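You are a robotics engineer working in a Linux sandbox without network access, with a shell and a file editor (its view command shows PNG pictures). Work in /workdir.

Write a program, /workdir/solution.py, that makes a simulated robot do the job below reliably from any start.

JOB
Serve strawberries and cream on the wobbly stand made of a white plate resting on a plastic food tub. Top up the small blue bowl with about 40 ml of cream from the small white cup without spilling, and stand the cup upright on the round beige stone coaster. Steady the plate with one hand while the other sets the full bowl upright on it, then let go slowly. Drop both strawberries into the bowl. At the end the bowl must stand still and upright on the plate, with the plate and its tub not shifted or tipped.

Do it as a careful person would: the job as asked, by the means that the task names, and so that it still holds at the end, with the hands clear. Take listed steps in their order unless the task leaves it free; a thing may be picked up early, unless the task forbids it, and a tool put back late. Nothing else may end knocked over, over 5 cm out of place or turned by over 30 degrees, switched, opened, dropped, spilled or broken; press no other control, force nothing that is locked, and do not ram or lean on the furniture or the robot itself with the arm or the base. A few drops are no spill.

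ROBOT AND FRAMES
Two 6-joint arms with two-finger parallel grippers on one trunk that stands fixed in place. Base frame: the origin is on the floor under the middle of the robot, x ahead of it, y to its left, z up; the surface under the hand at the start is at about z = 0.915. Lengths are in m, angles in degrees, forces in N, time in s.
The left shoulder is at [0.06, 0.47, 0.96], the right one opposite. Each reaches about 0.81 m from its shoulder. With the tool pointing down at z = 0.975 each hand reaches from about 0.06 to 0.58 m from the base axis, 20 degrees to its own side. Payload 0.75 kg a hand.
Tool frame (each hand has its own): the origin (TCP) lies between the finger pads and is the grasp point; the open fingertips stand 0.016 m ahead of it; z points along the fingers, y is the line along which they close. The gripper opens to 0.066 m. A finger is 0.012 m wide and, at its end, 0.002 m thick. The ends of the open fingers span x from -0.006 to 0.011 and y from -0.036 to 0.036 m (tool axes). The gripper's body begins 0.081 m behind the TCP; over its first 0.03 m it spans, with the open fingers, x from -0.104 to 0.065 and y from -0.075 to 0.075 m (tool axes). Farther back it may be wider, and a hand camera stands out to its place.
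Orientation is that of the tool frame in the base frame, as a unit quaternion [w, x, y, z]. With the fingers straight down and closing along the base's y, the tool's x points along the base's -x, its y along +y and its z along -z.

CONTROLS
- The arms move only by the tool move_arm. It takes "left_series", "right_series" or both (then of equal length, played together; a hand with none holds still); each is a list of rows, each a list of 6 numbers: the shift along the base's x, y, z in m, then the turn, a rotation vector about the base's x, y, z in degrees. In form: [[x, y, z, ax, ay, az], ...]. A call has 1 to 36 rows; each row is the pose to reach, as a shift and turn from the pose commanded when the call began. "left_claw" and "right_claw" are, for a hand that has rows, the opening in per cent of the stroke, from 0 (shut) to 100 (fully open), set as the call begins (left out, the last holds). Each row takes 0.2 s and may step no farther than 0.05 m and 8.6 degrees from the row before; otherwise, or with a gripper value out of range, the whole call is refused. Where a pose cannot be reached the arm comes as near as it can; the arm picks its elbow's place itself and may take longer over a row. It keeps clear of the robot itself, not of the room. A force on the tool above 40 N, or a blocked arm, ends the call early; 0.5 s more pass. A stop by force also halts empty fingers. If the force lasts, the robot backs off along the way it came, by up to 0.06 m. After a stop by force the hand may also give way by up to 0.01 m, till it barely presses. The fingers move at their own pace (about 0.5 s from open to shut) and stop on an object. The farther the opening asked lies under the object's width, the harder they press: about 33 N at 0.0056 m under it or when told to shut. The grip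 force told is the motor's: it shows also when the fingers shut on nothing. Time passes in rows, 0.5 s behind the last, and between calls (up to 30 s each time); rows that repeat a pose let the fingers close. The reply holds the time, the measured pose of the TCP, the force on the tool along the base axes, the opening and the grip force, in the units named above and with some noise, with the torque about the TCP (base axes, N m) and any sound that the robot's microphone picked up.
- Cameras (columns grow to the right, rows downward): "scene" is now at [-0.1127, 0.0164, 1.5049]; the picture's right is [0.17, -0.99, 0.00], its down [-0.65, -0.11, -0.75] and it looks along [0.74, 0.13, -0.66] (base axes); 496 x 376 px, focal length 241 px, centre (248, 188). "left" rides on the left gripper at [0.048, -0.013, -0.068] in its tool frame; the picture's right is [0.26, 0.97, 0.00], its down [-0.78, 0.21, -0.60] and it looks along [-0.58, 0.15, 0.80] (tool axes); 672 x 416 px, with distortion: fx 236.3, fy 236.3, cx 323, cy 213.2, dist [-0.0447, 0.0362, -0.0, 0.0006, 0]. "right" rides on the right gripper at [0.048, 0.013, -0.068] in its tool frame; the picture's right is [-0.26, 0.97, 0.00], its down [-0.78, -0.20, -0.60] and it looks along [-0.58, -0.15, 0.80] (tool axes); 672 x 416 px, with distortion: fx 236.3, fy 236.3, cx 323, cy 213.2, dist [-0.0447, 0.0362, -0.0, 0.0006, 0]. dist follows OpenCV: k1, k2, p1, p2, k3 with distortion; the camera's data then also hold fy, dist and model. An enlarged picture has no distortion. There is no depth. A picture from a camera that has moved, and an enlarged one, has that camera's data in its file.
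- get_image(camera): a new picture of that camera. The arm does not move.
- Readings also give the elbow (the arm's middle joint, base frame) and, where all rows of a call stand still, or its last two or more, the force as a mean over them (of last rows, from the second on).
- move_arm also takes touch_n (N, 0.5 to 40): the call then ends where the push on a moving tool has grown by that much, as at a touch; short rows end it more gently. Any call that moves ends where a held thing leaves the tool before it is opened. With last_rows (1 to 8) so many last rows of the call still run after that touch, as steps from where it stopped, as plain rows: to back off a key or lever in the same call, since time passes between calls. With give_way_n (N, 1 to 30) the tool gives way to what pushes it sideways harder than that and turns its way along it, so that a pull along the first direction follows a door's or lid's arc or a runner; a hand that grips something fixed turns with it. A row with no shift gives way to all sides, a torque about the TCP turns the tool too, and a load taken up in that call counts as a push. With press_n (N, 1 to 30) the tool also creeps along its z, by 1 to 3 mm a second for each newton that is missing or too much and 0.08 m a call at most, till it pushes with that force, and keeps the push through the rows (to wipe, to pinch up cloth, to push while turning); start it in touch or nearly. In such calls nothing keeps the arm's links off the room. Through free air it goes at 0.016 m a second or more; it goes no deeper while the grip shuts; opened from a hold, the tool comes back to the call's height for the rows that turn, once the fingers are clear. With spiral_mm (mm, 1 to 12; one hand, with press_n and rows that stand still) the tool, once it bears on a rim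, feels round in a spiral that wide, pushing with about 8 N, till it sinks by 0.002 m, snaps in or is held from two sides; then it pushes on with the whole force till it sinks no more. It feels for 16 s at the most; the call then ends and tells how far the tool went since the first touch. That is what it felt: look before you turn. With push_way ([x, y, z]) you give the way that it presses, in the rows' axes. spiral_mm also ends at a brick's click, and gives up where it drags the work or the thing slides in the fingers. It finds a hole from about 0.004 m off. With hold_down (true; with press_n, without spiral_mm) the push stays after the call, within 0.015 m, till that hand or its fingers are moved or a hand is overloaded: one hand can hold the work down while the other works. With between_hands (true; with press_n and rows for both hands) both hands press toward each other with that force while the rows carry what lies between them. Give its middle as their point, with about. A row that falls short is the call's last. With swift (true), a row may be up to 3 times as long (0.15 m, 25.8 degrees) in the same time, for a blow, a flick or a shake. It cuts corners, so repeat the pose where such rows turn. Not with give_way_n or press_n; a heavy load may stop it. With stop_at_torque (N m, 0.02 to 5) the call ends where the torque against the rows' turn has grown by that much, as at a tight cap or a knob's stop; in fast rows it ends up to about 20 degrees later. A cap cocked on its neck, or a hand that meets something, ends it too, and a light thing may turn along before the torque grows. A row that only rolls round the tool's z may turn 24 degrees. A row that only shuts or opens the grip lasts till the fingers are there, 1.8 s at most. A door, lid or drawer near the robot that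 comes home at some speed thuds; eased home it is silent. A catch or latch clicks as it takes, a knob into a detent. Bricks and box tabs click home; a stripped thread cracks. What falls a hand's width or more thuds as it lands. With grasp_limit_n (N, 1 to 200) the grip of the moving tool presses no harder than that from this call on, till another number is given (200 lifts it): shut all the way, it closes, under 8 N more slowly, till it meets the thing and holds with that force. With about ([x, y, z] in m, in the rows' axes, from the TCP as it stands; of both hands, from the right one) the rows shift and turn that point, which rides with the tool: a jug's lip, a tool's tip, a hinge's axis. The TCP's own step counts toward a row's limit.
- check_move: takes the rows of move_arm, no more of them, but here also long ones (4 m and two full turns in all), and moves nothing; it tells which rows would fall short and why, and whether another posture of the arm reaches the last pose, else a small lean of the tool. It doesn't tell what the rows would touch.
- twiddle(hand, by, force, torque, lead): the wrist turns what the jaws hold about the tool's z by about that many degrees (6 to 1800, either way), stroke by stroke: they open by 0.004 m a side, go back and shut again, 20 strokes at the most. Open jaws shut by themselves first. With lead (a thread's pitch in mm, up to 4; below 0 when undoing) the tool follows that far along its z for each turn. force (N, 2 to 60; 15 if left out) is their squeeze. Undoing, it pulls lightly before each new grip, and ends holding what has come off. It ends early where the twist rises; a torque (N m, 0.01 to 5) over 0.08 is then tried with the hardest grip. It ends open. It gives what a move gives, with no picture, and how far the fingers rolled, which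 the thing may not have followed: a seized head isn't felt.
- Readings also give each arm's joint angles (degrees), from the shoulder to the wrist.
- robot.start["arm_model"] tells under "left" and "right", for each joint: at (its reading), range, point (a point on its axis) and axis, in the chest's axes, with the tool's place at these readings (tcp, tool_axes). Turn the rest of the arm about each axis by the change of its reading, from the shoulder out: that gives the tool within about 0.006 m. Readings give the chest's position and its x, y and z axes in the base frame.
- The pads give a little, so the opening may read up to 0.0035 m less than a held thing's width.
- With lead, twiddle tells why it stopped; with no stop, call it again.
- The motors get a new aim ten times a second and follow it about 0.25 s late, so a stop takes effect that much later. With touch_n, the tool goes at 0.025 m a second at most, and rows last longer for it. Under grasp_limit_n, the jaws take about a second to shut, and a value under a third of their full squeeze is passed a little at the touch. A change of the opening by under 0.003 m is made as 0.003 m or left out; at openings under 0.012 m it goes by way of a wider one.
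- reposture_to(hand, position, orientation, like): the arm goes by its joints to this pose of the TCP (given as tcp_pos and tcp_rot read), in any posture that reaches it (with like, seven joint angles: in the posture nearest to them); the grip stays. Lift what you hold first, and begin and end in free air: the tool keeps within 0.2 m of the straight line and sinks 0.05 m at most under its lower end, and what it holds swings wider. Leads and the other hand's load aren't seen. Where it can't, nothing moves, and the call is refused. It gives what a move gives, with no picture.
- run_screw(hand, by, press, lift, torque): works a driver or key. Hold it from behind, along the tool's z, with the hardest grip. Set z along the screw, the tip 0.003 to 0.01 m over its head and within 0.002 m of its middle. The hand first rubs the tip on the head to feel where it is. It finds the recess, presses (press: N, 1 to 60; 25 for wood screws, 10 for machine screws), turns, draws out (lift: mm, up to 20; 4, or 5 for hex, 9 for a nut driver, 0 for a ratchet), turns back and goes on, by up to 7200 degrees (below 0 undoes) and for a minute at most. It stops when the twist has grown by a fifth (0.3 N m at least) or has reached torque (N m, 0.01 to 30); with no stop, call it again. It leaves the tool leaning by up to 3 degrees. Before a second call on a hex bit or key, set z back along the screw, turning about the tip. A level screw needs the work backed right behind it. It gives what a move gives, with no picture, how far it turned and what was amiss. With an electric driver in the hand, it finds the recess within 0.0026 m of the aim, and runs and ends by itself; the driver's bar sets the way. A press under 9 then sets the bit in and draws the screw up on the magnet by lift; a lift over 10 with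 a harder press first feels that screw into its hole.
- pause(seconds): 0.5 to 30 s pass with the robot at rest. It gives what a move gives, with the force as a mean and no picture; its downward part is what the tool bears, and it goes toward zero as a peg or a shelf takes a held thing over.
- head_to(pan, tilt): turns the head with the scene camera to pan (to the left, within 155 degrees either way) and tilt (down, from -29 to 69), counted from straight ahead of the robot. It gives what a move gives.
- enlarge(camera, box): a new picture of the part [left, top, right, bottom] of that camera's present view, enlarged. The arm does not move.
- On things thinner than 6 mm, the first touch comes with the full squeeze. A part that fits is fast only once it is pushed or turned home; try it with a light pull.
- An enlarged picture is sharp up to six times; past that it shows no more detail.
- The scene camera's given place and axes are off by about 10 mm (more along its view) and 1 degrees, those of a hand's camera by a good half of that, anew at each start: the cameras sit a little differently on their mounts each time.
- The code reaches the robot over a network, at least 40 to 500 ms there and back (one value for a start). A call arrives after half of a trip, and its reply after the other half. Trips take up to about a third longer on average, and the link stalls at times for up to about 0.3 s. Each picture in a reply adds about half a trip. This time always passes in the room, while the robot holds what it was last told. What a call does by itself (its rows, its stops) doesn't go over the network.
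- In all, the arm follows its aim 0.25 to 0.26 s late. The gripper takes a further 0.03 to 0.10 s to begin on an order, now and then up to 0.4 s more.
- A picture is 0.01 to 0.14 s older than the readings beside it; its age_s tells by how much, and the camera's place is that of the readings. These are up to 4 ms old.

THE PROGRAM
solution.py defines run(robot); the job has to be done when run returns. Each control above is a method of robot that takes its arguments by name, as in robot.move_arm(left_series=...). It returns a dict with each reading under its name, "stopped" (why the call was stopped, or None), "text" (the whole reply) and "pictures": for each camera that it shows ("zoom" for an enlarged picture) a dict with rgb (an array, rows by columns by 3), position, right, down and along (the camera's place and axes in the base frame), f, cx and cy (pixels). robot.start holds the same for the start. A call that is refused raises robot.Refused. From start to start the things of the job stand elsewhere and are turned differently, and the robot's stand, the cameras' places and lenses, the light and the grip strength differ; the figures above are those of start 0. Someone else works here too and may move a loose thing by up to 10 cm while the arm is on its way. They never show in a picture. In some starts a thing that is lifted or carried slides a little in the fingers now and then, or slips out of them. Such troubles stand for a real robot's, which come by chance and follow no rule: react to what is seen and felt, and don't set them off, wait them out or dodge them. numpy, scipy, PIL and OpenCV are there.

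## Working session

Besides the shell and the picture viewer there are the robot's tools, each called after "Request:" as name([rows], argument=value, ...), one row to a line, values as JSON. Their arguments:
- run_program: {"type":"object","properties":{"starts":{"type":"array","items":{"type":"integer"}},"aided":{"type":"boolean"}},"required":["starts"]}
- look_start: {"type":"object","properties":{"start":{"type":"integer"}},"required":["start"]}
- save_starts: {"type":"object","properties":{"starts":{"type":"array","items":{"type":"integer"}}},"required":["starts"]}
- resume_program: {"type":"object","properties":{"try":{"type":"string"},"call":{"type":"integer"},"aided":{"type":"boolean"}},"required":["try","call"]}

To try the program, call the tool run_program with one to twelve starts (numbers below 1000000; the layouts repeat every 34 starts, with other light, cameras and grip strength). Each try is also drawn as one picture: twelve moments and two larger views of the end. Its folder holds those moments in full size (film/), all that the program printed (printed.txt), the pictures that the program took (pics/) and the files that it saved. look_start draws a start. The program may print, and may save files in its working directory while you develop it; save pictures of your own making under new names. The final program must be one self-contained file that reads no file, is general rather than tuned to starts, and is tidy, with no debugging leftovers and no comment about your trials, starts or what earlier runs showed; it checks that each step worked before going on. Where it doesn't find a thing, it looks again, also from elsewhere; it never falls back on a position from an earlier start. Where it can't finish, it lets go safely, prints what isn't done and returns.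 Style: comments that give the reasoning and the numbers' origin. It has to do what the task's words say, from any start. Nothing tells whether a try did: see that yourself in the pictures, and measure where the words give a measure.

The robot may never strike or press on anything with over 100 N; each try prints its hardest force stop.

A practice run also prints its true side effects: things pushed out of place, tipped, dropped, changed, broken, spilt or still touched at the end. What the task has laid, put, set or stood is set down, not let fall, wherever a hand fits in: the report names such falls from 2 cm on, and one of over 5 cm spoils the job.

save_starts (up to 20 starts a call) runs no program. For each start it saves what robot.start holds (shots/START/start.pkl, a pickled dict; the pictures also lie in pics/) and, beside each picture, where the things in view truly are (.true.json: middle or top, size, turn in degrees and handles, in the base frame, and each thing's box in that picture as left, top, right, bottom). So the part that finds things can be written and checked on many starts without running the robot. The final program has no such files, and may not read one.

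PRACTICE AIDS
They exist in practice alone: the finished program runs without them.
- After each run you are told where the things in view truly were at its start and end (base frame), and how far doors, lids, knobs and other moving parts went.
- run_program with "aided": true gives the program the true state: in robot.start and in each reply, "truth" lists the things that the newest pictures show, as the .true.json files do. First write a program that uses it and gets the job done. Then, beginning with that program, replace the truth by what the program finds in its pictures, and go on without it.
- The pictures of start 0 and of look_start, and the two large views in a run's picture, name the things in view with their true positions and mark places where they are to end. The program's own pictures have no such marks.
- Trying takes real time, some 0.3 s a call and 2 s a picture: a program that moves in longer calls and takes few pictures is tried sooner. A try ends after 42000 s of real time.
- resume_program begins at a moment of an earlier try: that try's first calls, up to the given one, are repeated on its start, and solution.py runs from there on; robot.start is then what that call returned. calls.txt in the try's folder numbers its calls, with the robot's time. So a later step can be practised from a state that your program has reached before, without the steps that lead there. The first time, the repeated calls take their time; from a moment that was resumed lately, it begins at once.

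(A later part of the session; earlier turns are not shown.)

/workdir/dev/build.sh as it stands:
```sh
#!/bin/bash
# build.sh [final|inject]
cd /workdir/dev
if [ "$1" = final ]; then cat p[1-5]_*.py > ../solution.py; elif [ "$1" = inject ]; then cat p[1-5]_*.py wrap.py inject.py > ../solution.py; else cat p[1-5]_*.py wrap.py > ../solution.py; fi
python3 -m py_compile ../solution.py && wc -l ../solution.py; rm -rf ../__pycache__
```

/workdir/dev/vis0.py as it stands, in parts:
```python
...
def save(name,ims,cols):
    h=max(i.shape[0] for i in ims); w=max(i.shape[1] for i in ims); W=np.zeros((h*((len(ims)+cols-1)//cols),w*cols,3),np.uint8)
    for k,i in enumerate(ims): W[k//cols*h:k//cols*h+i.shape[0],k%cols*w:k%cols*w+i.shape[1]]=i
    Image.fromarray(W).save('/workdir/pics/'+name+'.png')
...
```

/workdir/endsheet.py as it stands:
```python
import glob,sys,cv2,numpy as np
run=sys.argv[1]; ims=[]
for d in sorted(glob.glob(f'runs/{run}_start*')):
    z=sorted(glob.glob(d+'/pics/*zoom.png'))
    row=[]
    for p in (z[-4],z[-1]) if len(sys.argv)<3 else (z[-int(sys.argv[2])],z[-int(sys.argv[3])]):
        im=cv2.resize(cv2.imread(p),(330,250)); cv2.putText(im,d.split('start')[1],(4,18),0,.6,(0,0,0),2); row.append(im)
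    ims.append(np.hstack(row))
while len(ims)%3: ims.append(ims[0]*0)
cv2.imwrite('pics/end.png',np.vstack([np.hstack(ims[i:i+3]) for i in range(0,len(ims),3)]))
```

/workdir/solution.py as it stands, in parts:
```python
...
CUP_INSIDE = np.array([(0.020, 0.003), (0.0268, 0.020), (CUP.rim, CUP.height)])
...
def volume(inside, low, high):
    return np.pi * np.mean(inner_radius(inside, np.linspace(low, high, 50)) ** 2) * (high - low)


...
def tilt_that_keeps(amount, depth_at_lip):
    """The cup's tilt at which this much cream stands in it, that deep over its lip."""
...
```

Request:
run_program(starts=[220,212], aided=true)

```text
start 220: the program ran to its end; ended at 453 s after 259 calls; force stops 0; side effects: none; picture: runs/037_start220/film.png
truly, at the start (base frame, m): toothpick cup middle [0.581, -0.221, 0.94], turned 24.0 degrees; meal bowl middle [0.302, -0.12, 0.945], turned 88.0 degrees; sandstone coaster middle [0.57, -0.12, 0.918], turned 90.0 degrees; side plate middle [0.41, 0.01, 0.988], turned 90.0 degrees; hulled strawberry middle [0.37, 0.37, 0.933], turned 90.0 degrees; hulled strawberry middle [0.4, 0.25, 0.933], turned 90.0 degrees; television power button middle [0.41, -0.294, 1.005], slid to -0.0 (shut 0.0, open 0.002); food tub middle [0.41, 0.01, 0.945], turned 90.0 degrees; wrapped straw middle [0.57, 0.19, 0.918], turned 82.0 degrees
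truly, at the end (base frame, m): toothpick cup middle [0.57, -0.119, 0.947], turned 96.0 degrees; meal bowl middle [0.41, 0.014, 1.013], turned 89.0 degrees; sandstone coaster middle [0.57, -0.12, 0.918], turned 90.0 degrees; side plate middle [0.409, 0.011, 0.988], turned 89.0 degrees; hulled strawberry middle [0.394, 0.021, 1.018], turned 104.0 degrees; hulled strawberry middle [0.431, 0.018, 1.018], turned -6.0 degrees; television middle [0.41, -0.585, 1.093], turned 90.0 degrees; television plug middle [0.305, -0.674, 0.994], turned -180.0 degrees; television cord middle [0.336, -0.542, 0.933]; bread roll middle [0.448, 0.58, 0.962]; television power button middle [0.41, -0.294, 1.005], slid to -0.0 (shut 0.0, open 0.002); crossword book middle [0.45, 0.585, 0.921], turned 78.0 degrees; coupon book middle [0.455, 0.615, 0.937], turned 74.0 degrees
truly, parts that move: television power button slides from 0 (shut) to 2 (open) mm: -0 at the start, -0 to -0 on the way, -0 at the end; island linen top drawer slides from 0 (shut) to 400 (open) mm: 0 at the start, 0 to 0 on the way, 0 at the end; island pan drawer slides from 0 (shut) to 400 (open) mm: 0 at the start, 0 to 0 on the way, 0 at the end
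Trouble: the right arm stopped: stopped in row 10 (right hand): the held thing left the tool; the commanded pose is now the measured one.
Poured 44 ml of cream.
Not as asked: the cup has run out of cream.
The strawberries and cream are served.

start 212: the program ran to its end; ended at 355 s after 217 calls; force stops 0; side effects: none; picture: runs/037_start212/film.png
truly, at the start (base frame, m): toothpick cup middle [0.589, -0.407, 0.94], turned 42.0 degrees; meal bowl middle [0.435, -0.265, 0.945], turned 142.0 degrees; sandstone coaster middle [0.57, -0.22, 0.918], turned 90.0 degrees; side plate middle [0.41, -0.09, 0.988], turned 90.0 degrees; hulled strawberry middle [0.37, 0.27, 0.933], turned 90.0 degrees; hulled strawberry middle [0.4, 0.15, 0.933], turned 90.0 degrees; bread roll middle [0.448, 0.48, 0.962]; coupon book middle [0.455, 0.515, 0.937], turned 74.0 degrees; crossword book middle [0.45, 0.485, 0.921], turned 78.0 degrees; food tub middle [0.41, -0.09, 0.945], turned 90.0 degrees
truly, at the end (base frame, m): toothpick cup middle [0.583, -0.219, 0.947], turned 111.0 degrees; meal bowl middle [0.411, -0.088, 1.013], turned 167.0 degrees; sandstone coaster middle [0.57, -0.22, 0.918], turned 90.0 degrees; side plate middle [0.41, -0.089, 0.988], turned 90.0 degrees; hulled strawberry middle [0.414, -0.108, 1.018], turned 75.0 degrees; hulled strawberry middle [0.416, -0.073, 1.018], turned 83.0 degrees; television middle [0.41, -0.685, 1.093], turned 90.0 degrees; television cord middle [0.336, -0.641, 0.933]; television power button middle [0.41, -0.394, 1.005], slid to -0.0 (shut 0.0, open 0.002); bread roll middle [0.448, 0.48, 0.962]; television plug middle [0.305, -0.773, 0.994], turned -180.0 degrees; coupon book middle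 [0.455, 0.515, 0.937], turned 74.0 degrees; crossword book middle [0.45, 0.485, 0.921], turned 78.0 degrees
truly, parts that move: television power button slides from 0 (shut) to 2 (open) mm: -0 at the start, -0 to -0 on the way, -0 at the end; island linen top drawer slides from 0 (shut) to 400 (open) mm: 0 at the start, 0 to 0 on the way, 0 at the end; island pan drawer slides from 0 (shut) to 400 (open) mm: 0 at the start, 0 to 0 on the way, 0 at the end
Poured 49 ml of cream.
Not as asked: the cup has run out of cream.
The strawberries and cream are served.
```

```bash
cd /workdir && grep -h "LEVEL\|STOPPED\|== pour" runs/037_start220/log.txt | cut -c1-120; echo; grep -h "LEVEL\|== pour" runs/037_start212/log.txt | cut -c1-120; dev/build.sh final && md5sum solution.py && mkdir -p dev/old/final3 && cp solution.py dev/p[1-5]_*.py dev/old/final3/ && grep -n -i "DEV ONLY\|inject\|truth\|pickle\|open(\|imwrite\|start [0-9]\|run [0-9]" solution.py; awk 'length>120' solution.py | wc -l; grep -n "^PORTION" solution.py
PYTHONDONTWRITEBYTECODE=1 python3 - <<'E'
import solution as s, numpy as np
for l in (30,31,32,33): print(l, round(s.volume(s.CUP_INSIDE, s.CUP_INSIDE[0,1], l/1000)*1e6,1))
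print([ (v, round(float(np.degrees(s.tilt_that_keeps(v*1e-6,0.003))),1)) for v in (0,2,4,5,6,8,13)])
E
```

```text
[  16.4 c23]     LEVEL bowl 27.11
[  16.4 c24]     LEVEL cup 31.54
[  60.6 c44] STOPPED stopped in row 10 (right hand): the held thing left the tool; the commanded pose is now the measure
[  77.1 c58]     LEVEL cup 30.63
[ 119.9 c77] == pour  (real 482)
[ 165.9 c103]     LEVEL bowl 36.86

[  12.6 c23]     LEVEL bowl 26.97
[  12.6 c24]     LEVEL cup 31.09
[  57.1 c47] == pour  (real 252)
[  93.3 c65]     LEVEL bowl 37.73
2105 ../solution.py
adc4875494407400f05113141c1f23ef  solution.py
0
1342:PORTION = 40e-6  # cubic metres of cream
30 51.3
31 53.5
32 55.6
33 57.7
[(0, 84.0), (2, 84.0), (4, 84.0), (5, 84.0), (6, 83.7), (8, 80.7), (13, 74.4)]
```

Request:
run_program(starts=[225,226,227,228,229,230,231,232,233,234,235,236])

```text
start 225: the program ran to its end; ended at 459 s after 282 calls; force stops 0; side effects: none; picture: runs/038_start225/film.png
truly, at the start (base frame, m): toothpick cup middle [0.627, -0.302, 0.94], turned -15.0 degrees; meal bowl middle [0.511, -0.199, 0.945], turned -87.0 degrees; sandstone coaster middle [0.62, -0.17, 0.918], turned 90.0 degrees; side plate middle [0.46, -0.04, 0.988], turned 90.0 degrees; hulled strawberry middle [0.42, 0.32, 0.933], turned 90.0 degrees; hulled strawberry middle [0.45, 0.2, 0.933], turned 90.0 degrees; television plug middle [0.355, -0.724, 0.994], turned -180.0 degrees; television middle [0.455, -0.635, 1.093], turned 90.0 degrees; television cord middle [0.384, -0.592, 0.933]; bread roll middle [0.498, 0.53, 0.962]; coupon book middle [0.505, 0.565, 0.937], turned 74.0 degrees; crossword book middle [0.5, 0.535, 0.921], turned 78.0 degrees; soda maker middle [0.522,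 -1.04, 1.12], turned 90.0 degrees
truly, at the end (base frame, m): toothpick cup middle [0.622, -0.17, 0.947], turned 39.0 degrees; meal bowl middle [0.463, -0.035, 1.013], turned -74.0 degrees; sandstone coaster middle [0.62, -0.17, 0.918], turned 90.0 degrees; side plate middle [0.46, -0.039, 0.988], turned 90.0 degrees; hulled strawberry middle [0.466, -0.054, 1.016], turned 98.0 degrees; hulled strawberry middle [0.463, -0.02, 1.016], turned 133.0 degrees; television middle [0.455, -0.635, 1.093], turned 90.0 degrees; television cord middle [0.384, -0.592, 0.933]; television plug middle [0.355, -0.724, 0.994], turned -180.0 degrees; bread roll middle [0.498, 0.53, 0.962]; coupon book middle [0.505, 0.565, 0.937], turned 74.0 degrees; crossword book middle [0.5, 0.535, 0.921], turned 78.0 degrees
truly, parts that move: television power button slides from 0 (shut) to 2 (open) mm: -0 at the start, -0 to -0 on the way, -0 at the end; island linen top drawer slides from 0 (shut) to 400 (open) mm: 0 at the start, 0 to 0 on the way, 0 at the end; island pan drawer slides from 0 (shut) to 400 (open) mm: 0 at the start, 0 to 0 on the way, 0 at the end
Poured 41 ml of cream.
The strawberries and cream are served.

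start 226: the program ran to its end; ended at 362 s after 219 calls; force stops 0; side effects: none; picture: runs/038_start226/film.png
truly, at the start (base frame, m): toothpick cup middle [0.613, -0.336, 0.94], turned -48.0 degrees; meal bowl middle [0.442, -0.247, 0.945], turned 166.0 degrees; sandstone coaster middle [0.67, -0.22, 0.918], turned 90.0 degrees; side plate middle [0.51, -0.09, 0.988], turned 90.0 degrees; hulled strawberry middle [0.47, 0.27, 0.933], turned 90.0 degrees; hulled strawberry middle [0.5, 0.15, 0.933], turned 90.0 degrees; lid middle [0.51, -0.09, 0.973], turned 90.0 degrees; bread roll middle [0.548, 0.48, 0.962]; television power button middle [0.51, -0.394, 1.005], slid to -0.0 (shut 0.0, open 0.002); food tub middle [0.51, -0.09, 0.945], turned 90.0 degrees; coupon book middle [0.555, 0.515, 0.937], turned 74.0 degrees; crossword book middle [0.55, 0.485, 0.921], turned 78.0 degrees
truly, at the end (base frame, m): toothpick cup middle [0.673, -0.219, 0.947], turned 34.0 degrees; meal bowl middle [0.512, -0.09, 1.013], turned 179.0 degrees; sandstone coaster middle [0.67, -0.22, 0.918], turned 90.0 degrees; side plate middle [0.51, -0.089, 0.988], turned 90.0 degrees; hulled strawberry middle [0.492, -0.086, 1.017], turned 9.0 degrees; hulled strawberry middle [0.524, -0.08, 1.017], turned 42.0 degrees; television cord middle [0.436, -0.641, 0.933]; television middle [0.51, -0.685, 1.093], turned 90.0 degrees; bread roll middle [0.548, 0.48, 0.962]; coupon book middle [0.555, 0.515, 0.937], turned 74.0 degrees; crossword book middle [0.55, 0.485, 0.921], turned 78.0 degrees
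truly, parts that move: television power button slides from 0 (shut) to 2 (open) mm: -0 at the start, -0 to -0 on the way, -0 at the end; island linen top drawer slides from 0 (shut) to 400 (open) mm: 0 at the start, 0 to 0 on the way, 0 at the end; island pan drawer slides from 0 (shut) to 400 (open) mm: 0 at the start, 0 to 0 on the way, 0 at the end
Poured 39 ml of cream.
The strawberries and cream are served.

start 227: the program ran to its end; ended at 362 s after 225 calls; force stops 0; side effects: none; picture: runs/038_start227/film.png
truly, at the start (base frame, m): toothpick cup middle [0.568, -0.386, 0.94], turned -23.0 degrees; meal bowl middle [0.432, -0.315, 0.945], turned 43.0 degrees; sandstone coaster middle [0.57, -0.22, 0.918], turned 90.0 degrees; side plate middle [0.41, -0.09, 0.988], turned 90.0 degrees; hulled strawberry middle [0.37, 0.27, 0.933], turned 90.0 degrees; hulled strawberry middle [0.4, 0.15, 0.933], turned 90.0 degrees; bread roll middle [0.448, 0.48, 0.962]; coupon book middle [0.455, 0.515, 0.937], turned 74.0 degrees; crossword book middle [0.45, 0.485, 0.921], turned 78.0 degrees; food tub middle [0.41, -0.09, 0.945], turned 90.0 degrees
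truly, at the end (base frame, m): toothpick cup middle [0.572, -0.22, 0.947], turned 51.0 degrees; meal bowl middle [0.411, -0.086, 1.013], turned 79.0 degrees; sandstone coaster middle [0.57, -0.22, 0.918], turned 90.0 degrees; side plate middle [0.41, -0.089, 0.988], turned 90.0 degrees; hulled strawberry middle [0.413, -0.107, 1.017], turned 80.0 degrees; hulled strawberry middle [0.405, -0.071, 1.017], turned 44.0 degrees; television middle [0.41, -0.685, 1.093], turned 90.0 degrees; television cord middle [0.336, -0.641, 0.933]; television plug middle [0.305, -0.773, 0.994], turned -180.0 degrees; bread roll middle [0.448, 0.48, 0.962]; coupon book middle [0.455, 0.515, 0.937], turned 74.0 degrees; crossword book middle [0.45, 0.485, 0.921], turned 78.0 degrees
truly, parts that move: television power button slides from 0 (shut) to 2 (open) mm: -0 at the start, -0 to -0 on the way, -0 at the end; island linen top drawer slides from 0 (shut) to 400 (open) mm: 0 at the start, 0 to 0 on the way, 0 at the end; remote power button slides from 0 (shut) to 2 (open) mm: -0 at the start, -0 to -0 on the way, -0 at the end; island pan drawer slides from 0 (shut) to 400 (open) mm: 0 at the start, 0 to 0 on the way, 0 at the end
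Poured 41 ml of cream.
The strawberries and cream are served.

start 228: the program ran to its end; ended at 365 s after 221 calls; force stops 0; side effects: none; picture: runs/038_start228/film.png
truly, at the start (base frame, m): toothpick cup middle [0.533, -0.241, 0.94], turned -14.0 degrees; meal bowl middle [0.375, -0.139, 0.945], turned -13.0 degrees; sandstone coaster middle [0.57, -0.12, 0.918], turned 90.0 degrees; side plate middle [0.41, 0.01, 0.988], turned 90.0 degrees; hulled strawberry middle [0.37, 0.37, 0.933], turned 90.0 degrees; hulled strawberry middle [0.4, 0.25, 0.933], turned 90.0 degrees; television power button middle [0.41, -0.294, 1.005], slid to -0.0 (shut 0.0, open 0.002); food tub middle [0.41, 0.01, 0.945], turned 90.0 degrees; wrapped straw middle [0.57, 0.19, 0.918], turned 82.0 degrees
truly, at the end (base frame, m): toothpick cup middle [0.571, -0.119, 0.947], turned 39.0 degrees; meal bowl middle [0.412, 0.016, 1.013], turned 9.0 degrees; sandstone coaster middle [0.57, -0.12, 0.918], turned 90.0 degrees; side plate middle [0.41, 0.011, 0.988], turned 90.0 degrees; hulled strawberry middle [0.415, 0.032, 1.017], turned 61.0 degrees; hulled strawberry middle [0.42, -0.002, 1.012], turned -2.0 degrees; television middle [0.41, -0.585, 1.093], turned 90.0 degrees; television plug middle [0.305, -0.674, 0.994], turned -180.0 degrees; television cord middle [0.336, -0.542, 0.933]; bread roll middle [0.448, 0.58, 0.962]; crossword book middle [0.45, 0.585, 0.921], turned 78.0 degrees; coupon book middle [0.455, 0.615, 0.937], turned 74.0 degrees
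truly, parts that move: television power button slides from 0 (shut) to 2 (open) mm: -0 at the start, -0 to -0 on the way, -0 at the end; island linen top drawer slides from 0 (shut) to 400 (open) mm: 0 at the start, 0 to 0 on the way, 0 at the end; island pan drawer slides from 0 (shut) to 400 (open) mm: 0 at the start, 0 to 0 on the way, 0 at the end
Poured 41 ml of cream.
The strawberries and cream are served.

start 229: the program ran to its end; ended at 488 s after 262 calls; force stops 0; side effects: none; picture: runs/038_start229/film.png
truly, at the start (base frame, m): toothpick cup middle [0.597, -0.433, 0.94], turned -36.0 degrees; meal bowl middle [0.297, -0.18, 0.945], turned 88.0 degrees; sandstone coaster middle [0.57, -0.22, 0.918], turned 90.0 degrees; side plate middle [0.41, -0.09, 0.988], turned 90.0 degrees; hulled strawberry middle [0.37, 0.27, 0.933], turned 90.0 degrees; hulled strawberry middle [0.4, 0.15, 0.933], turned 90.0 degrees; bread roll middle [0.448, 0.48, 0.962]; lid middle [0.41, -0.09, 0.973], turned 90.0 degrees; coupon book middle [0.455, 0.515, 0.937], turned 74.0 degrees; crossword book middle [0.45, 0.485, 0.921], turned 78.0 degrees; food tub middle [0.41, -0.09, 0.945], turned 90.0 degrees
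truly, at the end (base frame, m): toothpick cup middle [0.576, -0.229, 0.947], turned 38.0 degrees; meal bowl middle [0.409, -0.087, 1.013], turned 47.0 degrees; sandstone coaster middle [0.57, -0.22, 0.918], turned 90.0 degrees; side plate middle [0.41, -0.089, 0.988], turned 90.0 degrees; hulled strawberry middle [0.415, -0.07, 1.016], turned 167.0 degrees; hulled strawberry middle [0.397, -0.105, 1.017], turned 107.0 degrees; television middle [0.41, -0.685, 1.093], turned 90.0 degrees; television cord middle [0.336, -0.642, 0.933]; bread roll middle [0.448, 0.48, 0.962]; television plug middle [0.305, -0.774, 0.994], turned -180.0 degrees; coupon book middle [0.455, 0.515, 0.937], turned 74.0 degrees; crossword book middle [0.45, 0.485, 0.921], turned 78.0 degrees
truly, parts that move: television power button slides from 0 (shut) to 2 (open) mm: -0 at the start, -0 to -0 on the way, -0 at the end; island linen top drawer slides from 0 (shut) to 400 (open) mm: 0 at the start, 0 to 0 on the way, 0 at the end; remote power button slides from 0 (shut) to 2 (open) mm: -0 at the start, -0 to -0 on the way, -0 at the end; island pan drawer slides from 0 (shut) to 400 (open) mm: 0 at the start, 0 to 0 on the way, 0 at the end
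Poured 39 ml of cream.
Trouble: the bowl has slid in the fingers.
The strawberries and cream are served.

start 230: the program ran to its end; ended at 395 s after 220 calls; force stops 0; side effects: none; picture: runs/038_start230/film.png
truly, at the start (base frame, m): toothpick cup middle [0.665, -0.286, 0.94], turned 2.0 degrees; meal bowl middle [0.426, -0.243, 0.945], turned -137.0 degrees; sandstone coaster middle [0.62, -0.17, 0.918], turned 90.0 degrees; side plate middle [0.46, -0.04, 0.988], turned 90.0 degrees; hulled strawberry middle [0.42, 0.32, 0.933], turned 90.0 degrees; hulled strawberry middle [0.45, 0.2, 0.933], turned 90.0 degrees; television plug middle [0.355, -0.723, 0.994], turned -180.0 degrees; television middle [0.46, -0.637, 1.093], turned 90.0 degrees; bread roll middle [0.498, 0.53, 0.962]; television cord middle [0.386, -0.592, 0.933]; coupon book middle [0.505, 0.565, 0.937], turned 74.0 degrees; crossword book middle [0.5, 0.535, 0.921], turned 78.0 degrees; soda maker middle [0.523, -1.04, 1.12], turned 90.0 degrees
truly, at the end (base frame, m): toothpick cup middle [0.623, -0.169, 0.947], turned 54.0 degrees; meal bowl middle [0.462, -0.035, 1.013], turned -115.0 degrees; sandstone coaster middle [0.62, -0.17, 0.918], turned 90.0 degrees; side plate middle [0.459, -0.038, 0.988], turned 89.0 degrees; hulled strawberry middle [0.482, -0.037, 1.017], turned 83.0 degrees; hulled strawberry middle [0.449, -0.027, 1.017], turned 67.0 degrees; television middle [0.46, -0.637, 1.093], turned 90.0 degrees; television cord middle [0.386, -0.592, 0.933]; bread roll middle [0.498, 0.53, 0.962]; coupon book middle [0.505, 0.565, 0.937], turned 74.0 degrees; crossword book middle [0.5, 0.535, 0.921], turned 78.0 degrees
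truly, parts that move: television power button slides from 0 (shut) to 2 (open) mm: -0 at the start, -0 to -0 on the way, -0 at the end; island linen top drawer slides from 0 (shut) to 400 (open) mm: 0 at the start, 0 to 0 on the way, 0 at the end; island pan drawer slides from 0 (shut) to 400 (open) mm: 0 at the start, 0 to 0 on the way, 0 at the end
Poured 41 ml of cream.
The strawberries and cream are served.

start 231: the simulator could not run this start; take another

start 232: the program ran to its end; ended at 459 s after 217 calls; force stops 0; side effects: none; picture: runs/038_start232/film.png
truly, at the start (base frame, m): toothpick cup middle [0.682, -0.339, 0.94], turned 41.0 degrees; meal bowl middle [0.422, -0.302, 0.945], turned -87.0 degrees; sandstone coaster middle [0.67, -0.22, 0.918], turned 90.0 degrees; side plate middle [0.51, -0.09, 0.988], turned 90.0 degrees; hulled strawberry middle [0.47, 0.27, 0.933], turned 90.0 degrees; hulled strawberry middle [0.5, 0.15, 0.933], turned 90.0 degrees; television plug middle [0.405, -0.774, 0.994], turned -180.0 degrees; television middle [0.51, -0.685, 1.093], turned 90.0 degrees; bread roll middle [0.548, 0.48, 0.962]; television cord middle [0.436, -0.642, 0.933]; coupon book middle [0.555, 0.515, 0.937], turned 74.0 degrees; crossword book middle [0.55, 0.485, 0.921], turned 78.0 degrees
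truly, at the end (base frame, m): toothpick cup middle [0.671, -0.221, 0.947], turned 93.0 degrees; meal bowl middle [0.511, -0.088, 1.013], turned -66.0 degrees; sandstone coaster middle [0.67, -0.22, 0.918], turned 90.0 degrees; side plate middle [0.509, -0.09, 0.988], turned 90.0 degrees; hulled strawberry middle [0.491, -0.085, 1.017], turned 5.0 degrees; hulled strawberry middle [0.523, -0.095, 1.017], turned 33.0 degrees; television cord middle [0.436, -0.642, 0.933]; television middle [0.51, -0.685, 1.093], turned 90.0 degrees; bread roll middle [0.548, 0.48, 0.962]; coupon book middle [0.555, 0.515, 0.937], turned 74.0 degrees; crossword book middle [0.55, 0.485, 0.921], turned 78.0 degrees
truly, parts that move: television power button slides from 0 (shut) to 2 (open) mm: -0 at the start, -0 to -0 on the way, -0 at the end; island linen top drawer slides from 0 (shut) to 400 (open) mm: 0 at the start, 0 to 0 on the way, 0 at the end; island pan drawer slides from 0 (shut) to 400 (open) mm: 0 at the start, 0 to 0 on the way, 0 at the end
Poured 40 ml of cream.
The strawberries and cream are served.

start 233: the program ran to its end; ended at 464 s after 236 calls; force stops 0; side effects: none; picture: runs/038_start233/film.png
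truly, at the start (base frame, m): toothpick cup middle [0.57, -0.287, 0.94], turned 6.0 degrees; meal bowl middle [0.414, -0.149, 0.945], turned 97.0 degrees; sandstone coaster middle [0.57, -0.12, 0.918], turned 90.0 degrees; side plate middle [0.41, 0.01, 0.988], turned 90.0 degrees; hulled strawberry middle [0.37, 0.37, 0.933], turned 90.0 degrees; hulled strawberry middle [0.4, 0.25, 0.933], turned 90.0 degrees; television plug middle [0.305, -0.673, 0.994], turned -180.0 degrees; television middle [0.41, -0.585, 1.093], turned 90.0 degrees; television cord middle [0.336, -0.541, 0.933]; food tub middle [0.41, 0.01, 0.945], turned 90.0 degrees; soda maker middle [0.473, -0.99, 1.12], turned 90.0 degrees; wrapped straw middle [0.57, 0.19, 0.918], turned 82.0 degrees; television power button middle [0.41, -0.294, 1.005], slid to -0.0 (shut 0.0, open 0.002)
truly, at the end (base frame, m): toothpick cup middle [0.585, -0.117, 0.947], turned 60.0 degrees; meal bowl middle [0.413, 0.016, 1.013], turned 127.0 degrees; sandstone coaster middle [0.57, -0.12, 0.918], turned 90.0 degrees; side plate middle [0.41, 0.012, 0.988], turned 90.0 degrees; hulled strawberry middle [0.399, 0.025, 1.017], turned 59.0 degrees; hulled strawberry middle [0.431, 0.006, 1.012], turned 53.0 degrees; television middle [0.41, -0.585, 1.093], turned 90.0 degrees; television plug middle [0.305, -0.673, 0.994], turned -180.0 degrees; television cord middle [0.336, -0.541, 0.933]; bread roll middle [0.448, 0.58, 0.962]; television power button middle [0.41, -0.294, 1.005], slid to -0.0 (shut 0.0, open 0.002); crossword book middle [0.45, 0.585, 0.921], turned 78.0 degrees; coupon book middle [0.455, 0.615, 0.937], turned 74.0 degrees
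truly, parts that move: television power button slides from 0 (shut) to 2 (open) mm: -0 at the start, -0 to -0 on the way, -0 at the end; island linen top drawer slides from 0 (shut) to 400 (open) mm: 0 at the start, 0 to 0 on the way, 0 at the end; island pan drawer slides from 0 (shut) to 400 (open) mm: 0 at the start, 0 to 0 on the way, 0 at the end
Poured 41 ml of cream.
The strawberries and cream are served.

start 234: the program ran to its end; ended at 431 s after 238 calls; force stops 0; side effects: none; picture: runs/038_start234/film.png
truly, at the start (base frame, m): toothpick cup middle [0.559, -0.332, 0.94], turned 3.0 degrees; meal bowl middle [0.426, -0.222, 0.945], turned 166.0 degrees; sandstone coaster middle [0.57, -0.12, 0.918], turned 90.0 degrees; side plate middle [0.41, 0.01, 0.988], turned 90.0 degrees; hulled strawberry middle [0.37, 0.37, 0.933], turned 90.0 degrees; hulled strawberry middle [0.4, 0.25, 0.933], turned 90.0 degrees; television power button middle [0.41, -0.294, 1.005], slid to -0.0 (shut 0.0, open 0.002); bread roll middle [0.448, 0.58, 0.962]; crossword book middle [0.45, 0.585, 0.921], turned 78.0 degrees; coupon book middle [0.455, 0.615, 0.937], turned 74.0 degrees; food tub middle [0.41, 0.01, 0.945], turned 90.0 degrees; television middle [0.41, -0.585, 1.093], turned 90.0 degrees; television cord middle [0.336, -0.542, 0.933]
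truly, at the end (base frame, m): toothpick cup middle [0.577, -0.13, 0.947], turned 84.0 degrees; meal bowl middle [0.412, 0.015, 1.013], turned -118.0 degrees; sandstone coaster middle [0.57, -0.12, 0.918], turned 90.0 degrees; side plate middle [0.41, 0.011, 0.988], turned 90.0 degrees; hulled strawberry middle [0.412, 0.035, 1.017], turned 75.0 degrees; hulled strawberry middle [0.422, 0.0, 1.012], turned 9.0 degrees; television middle [0.41, -0.585, 1.093], turned 90.0 degrees; television plug middle [0.305, -0.674, 0.994], turned -180.0 degrees; television cord middle [0.336, -0.542, 0.933]; bread roll middle [0.448, 0.58, 0.962]; crossword book middle [0.45, 0.585, 0.921], turned 78.0 degrees; coupon book middle [0.455, 0.615, 0.937], turned 74.0 degrees
truly, parts that move: television power button slides from 0 (shut) to 2 (open) mm: -0 at the start, -0 to -0 on the way, -0 at the end; island linen top drawer slides from 0 (shut) to 400 (open) mm: 0 at the start, 0 to 0 on the way, 0 at the end; island pan drawer slides from 0 (shut) to 400 (open) mm: 0 at the start, 0 to 0 on the way, 0 at the end
Poured 41 ml of cream.
Trouble: the left arm stopped: stopped in row 9 (left hand): the held thing left the tool; the commanded pose is now the measured one.
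The strawberries and cream are served.

start 235: the program ran to its end; ended at 451 s after 209 calls; force stops 0; side effects: none; picture: runs/038_start235/film.png
truly, at the start (base frame, m): toothpick cup middle [0.58, -0.221, 0.94], turned -4.0 degrees; meal bowl middle [0.346, -0.206, 0.945], turned 58.0 degrees; sandstone coaster middle [0.57, -0.12, 0.918], turned 90.0 degrees; side plate middle [0.41, 0.01, 0.988], turned 90.0 degrees; hulled strawberry middle [0.37, 0.37, 0.933], turned 90.0 degrees; hulled strawberry middle [0.4, 0.25, 0.933], turned 90.0 degrees; television power button middle [0.41, -0.294, 1.005], slid to -0.0 (shut 0.0, open 0.002); food tub middle [0.41, 0.01, 0.945], turned 90.0 degrees; wrapped straw middle [0.57, 0.19, 0.918], turned 82.0 degrees; television middle [0.41, -0.585, 1.093], turned 90.0 degrees; television cord middle [0.336, -0.542, 0.933]
truly, at the end (base frame, m): toothpick cup middle [0.572, -0.12, 0.947], turned 43.0 degrees; meal bowl middle [0.412, 0.013, 1.013], turned 79.0 degrees; sandstone coaster middle [0.57, -0.12, 0.918], turned 90.0 degrees; side plate middle [0.41, 0.011, 0.988], turned 90.0 degrees; hulled strawberry middle [0.407, 0.028, 1.016], turned 42.0 degrees; hulled strawberry middle [0.431, 0.008, 1.017], turned -38.0 degrees; television middle [0.41, -0.585, 1.093], turned 90.0 degrees; television plug middle [0.305, -0.674, 0.994], turned -180.0 degrees; television cord middle [0.336, -0.542, 0.933]; bread roll middle [0.448, 0.58, 0.962]; crossword book middle [0.45, 0.585, 0.921], turned 78.0 degrees; coupon book middle [0.455, 0.615, 0.937], turned 74.0 degrees
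truly, parts that move: television power button slides from 0 (shut) to 2 (open) mm: -0 at the start, -0 to -0 on the way, -0 at the end; island linen top drawer slides from 0 (shut) to 400 (open) mm: 0 at the start, 0 to 0 on the way, 0 at the end; island pan drawer slides from 0 (shut) to 400 (open) mm: 0 at the start, 0 to 0 on the way, 0 at the end
Poured 40 ml of cream.
The strawberries and cream are served.

start 236: the program ran to its end; ended at 422 s after 241 calls; force stops 0; side effects: none; picture: runs/038_start236/film.png
truly, at the start (base frame, m): toothpick cup middle [0.569, -0.288, 0.94], turned -55.0 degrees; meal bowl middle [0.381, -0.125, 0.945], turned 89.0 degrees; sandstone coaster middle [0.57, -0.12, 0.918], turned 90.0 degrees; side plate middle [0.41, 0.01, 0.988], turned 90.0 degrees; hulled strawberry middle [0.37, 0.37, 0.933], turned 90.0 degrees; hulled strawberry middle [0.4, 0.25, 0.933], turned 90.0 degrees; television plug middle [0.305, -0.674, 0.994], turned -180.0 degrees; television middle [0.41, -0.585, 1.093], turned 90.0 degrees; television cord middle [0.336, -0.542, 0.933]; bread roll middle [0.448, 0.58, 0.962]; crossword book middle [0.45, 0.585, 0.921], turned 78.0 degrees; coupon book middle [0.455, 0.615, 0.937], turned 74.0 degrees; soda maker middle [0.472, -0.99, 1.12], turned 90.0 degrees; soda maker collar middle [0.53, -0.99, 1.224], slid to 0.0001 (shut 0.0, open 0.03)
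truly, at the end (base frame, m): toothpick cup middle [0.577, -0.129, 0.947], turned 11.0 degrees; meal bowl middle [0.411, 0.015, 1.013], turned 114.0 degrees; sandstone coaster middle [0.57, -0.12, 0.918], turned 90.0 degrees; side plate middle [0.41, 0.011, 0.988], turned 90.0 degrees; hulled strawberry middle [0.401, 0.032, 1.016], turned 4.0 degrees; hulled strawberry middle [0.404, -0.001, 1.016], turned 76.0 degrees; television middle [0.41, -0.585, 1.093], turned 90.0 degrees; television plug middle [0.305, -0.674, 0.994], turned -180.0 degrees; television cord middle [0.336, -0.542, 0.933]; bread roll middle [0.448, 0.58, 0.962]; crossword book middle [0.45, 0.585, 0.921], turned 78.0 degrees; coupon book middle [0.455, 0.615, 0.937], turned 74.0 degrees
truly, parts that move: soda maker collar slides from 0 (shut) to 30 (open) mm: 0.1 at the start, 0.1 to 0.1 on the way, 0.1 at the end; television power button slides from 0 (shut) to 2 (open) mm: -0 at the start, -0 to -0 on the way, -0 at the end; island linen top drawer slides from 0 (shut) to 400 (open) mm: 0 at the start, 0 to 0 on the way, 0 at the end; island pan drawer slides from 0 (shut) to 400 (open) mm: 0 at the start, 0 to 0 on the way, 0 at the end
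Poured 39 ml of cream.
The strawberries and cream are served.
```

```bash
cd /workdir && md5sum solution.py && python3 endsheet.py 038 3 1 && python3 - <<'E'
from PIL import Image, ImageDraw
import glob,os
c=[l.split() for l in open('runs/038_start234/calls.txt')]
k=[i for i,x in enumerate(c) if x[3]=='reposture_to' and i>6][0]
n=sum(x[3]=='enlarge' for x in c[:k])
fs=sorted(glob.glob('runs/038_start234/pics/*_zoom.png'))
print(k,c[k],n,len(fs),sum(x[3]=='enlarge' for x in c))
fs=fs[n-3:n+9]
W,H=320,235
sheet=Image.new('RGB',(W*6,H*2))
for i,f in enumerate(fs):
    im=Image.open(f).convert('RGB'); im.thumbnail((W,H))
    d=ImageDraw.Draw(im); d.rectangle((0,0,80,14),fill='black'); d.text((2,2),os.path.basename(f)[:3]+(' before' if i<3 else ' after'),fill='yellow')
    sheet.paste(im,((i%6)*W,(i//6)*H))
sheet.save('pics/slip234.png')
E
```

```text
adc4875494407400f05113141c1f23ef  solution.py
202 ['203', '371.3', 's', 'reposture_to'] 84 103 103
```

View /workdir/pics/end.png

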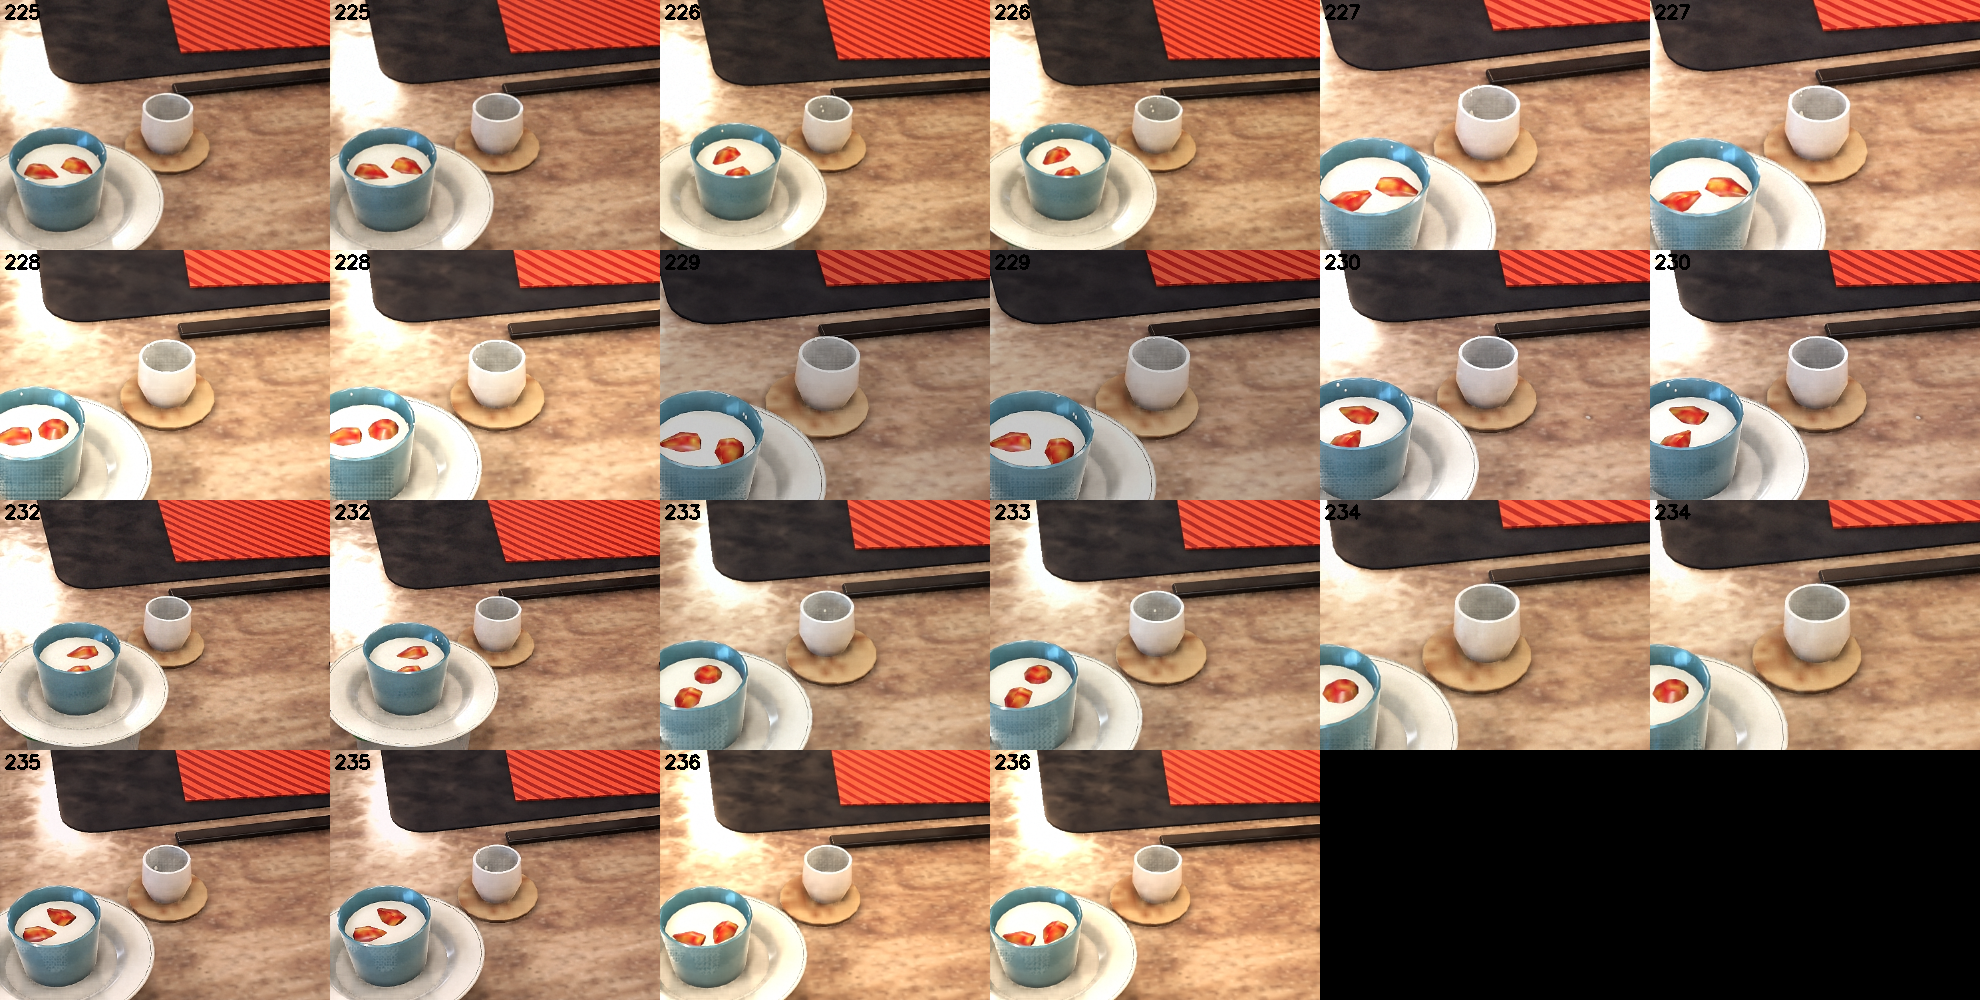

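View /workdir/pics/slip234.png

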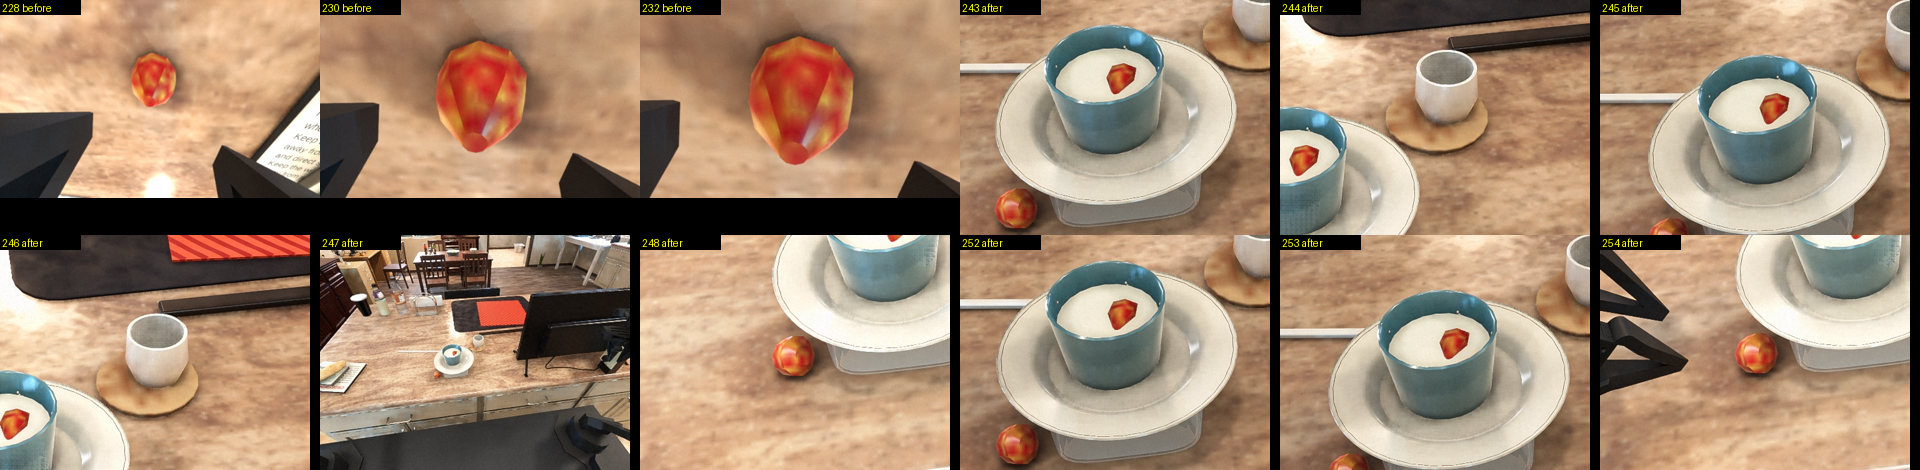

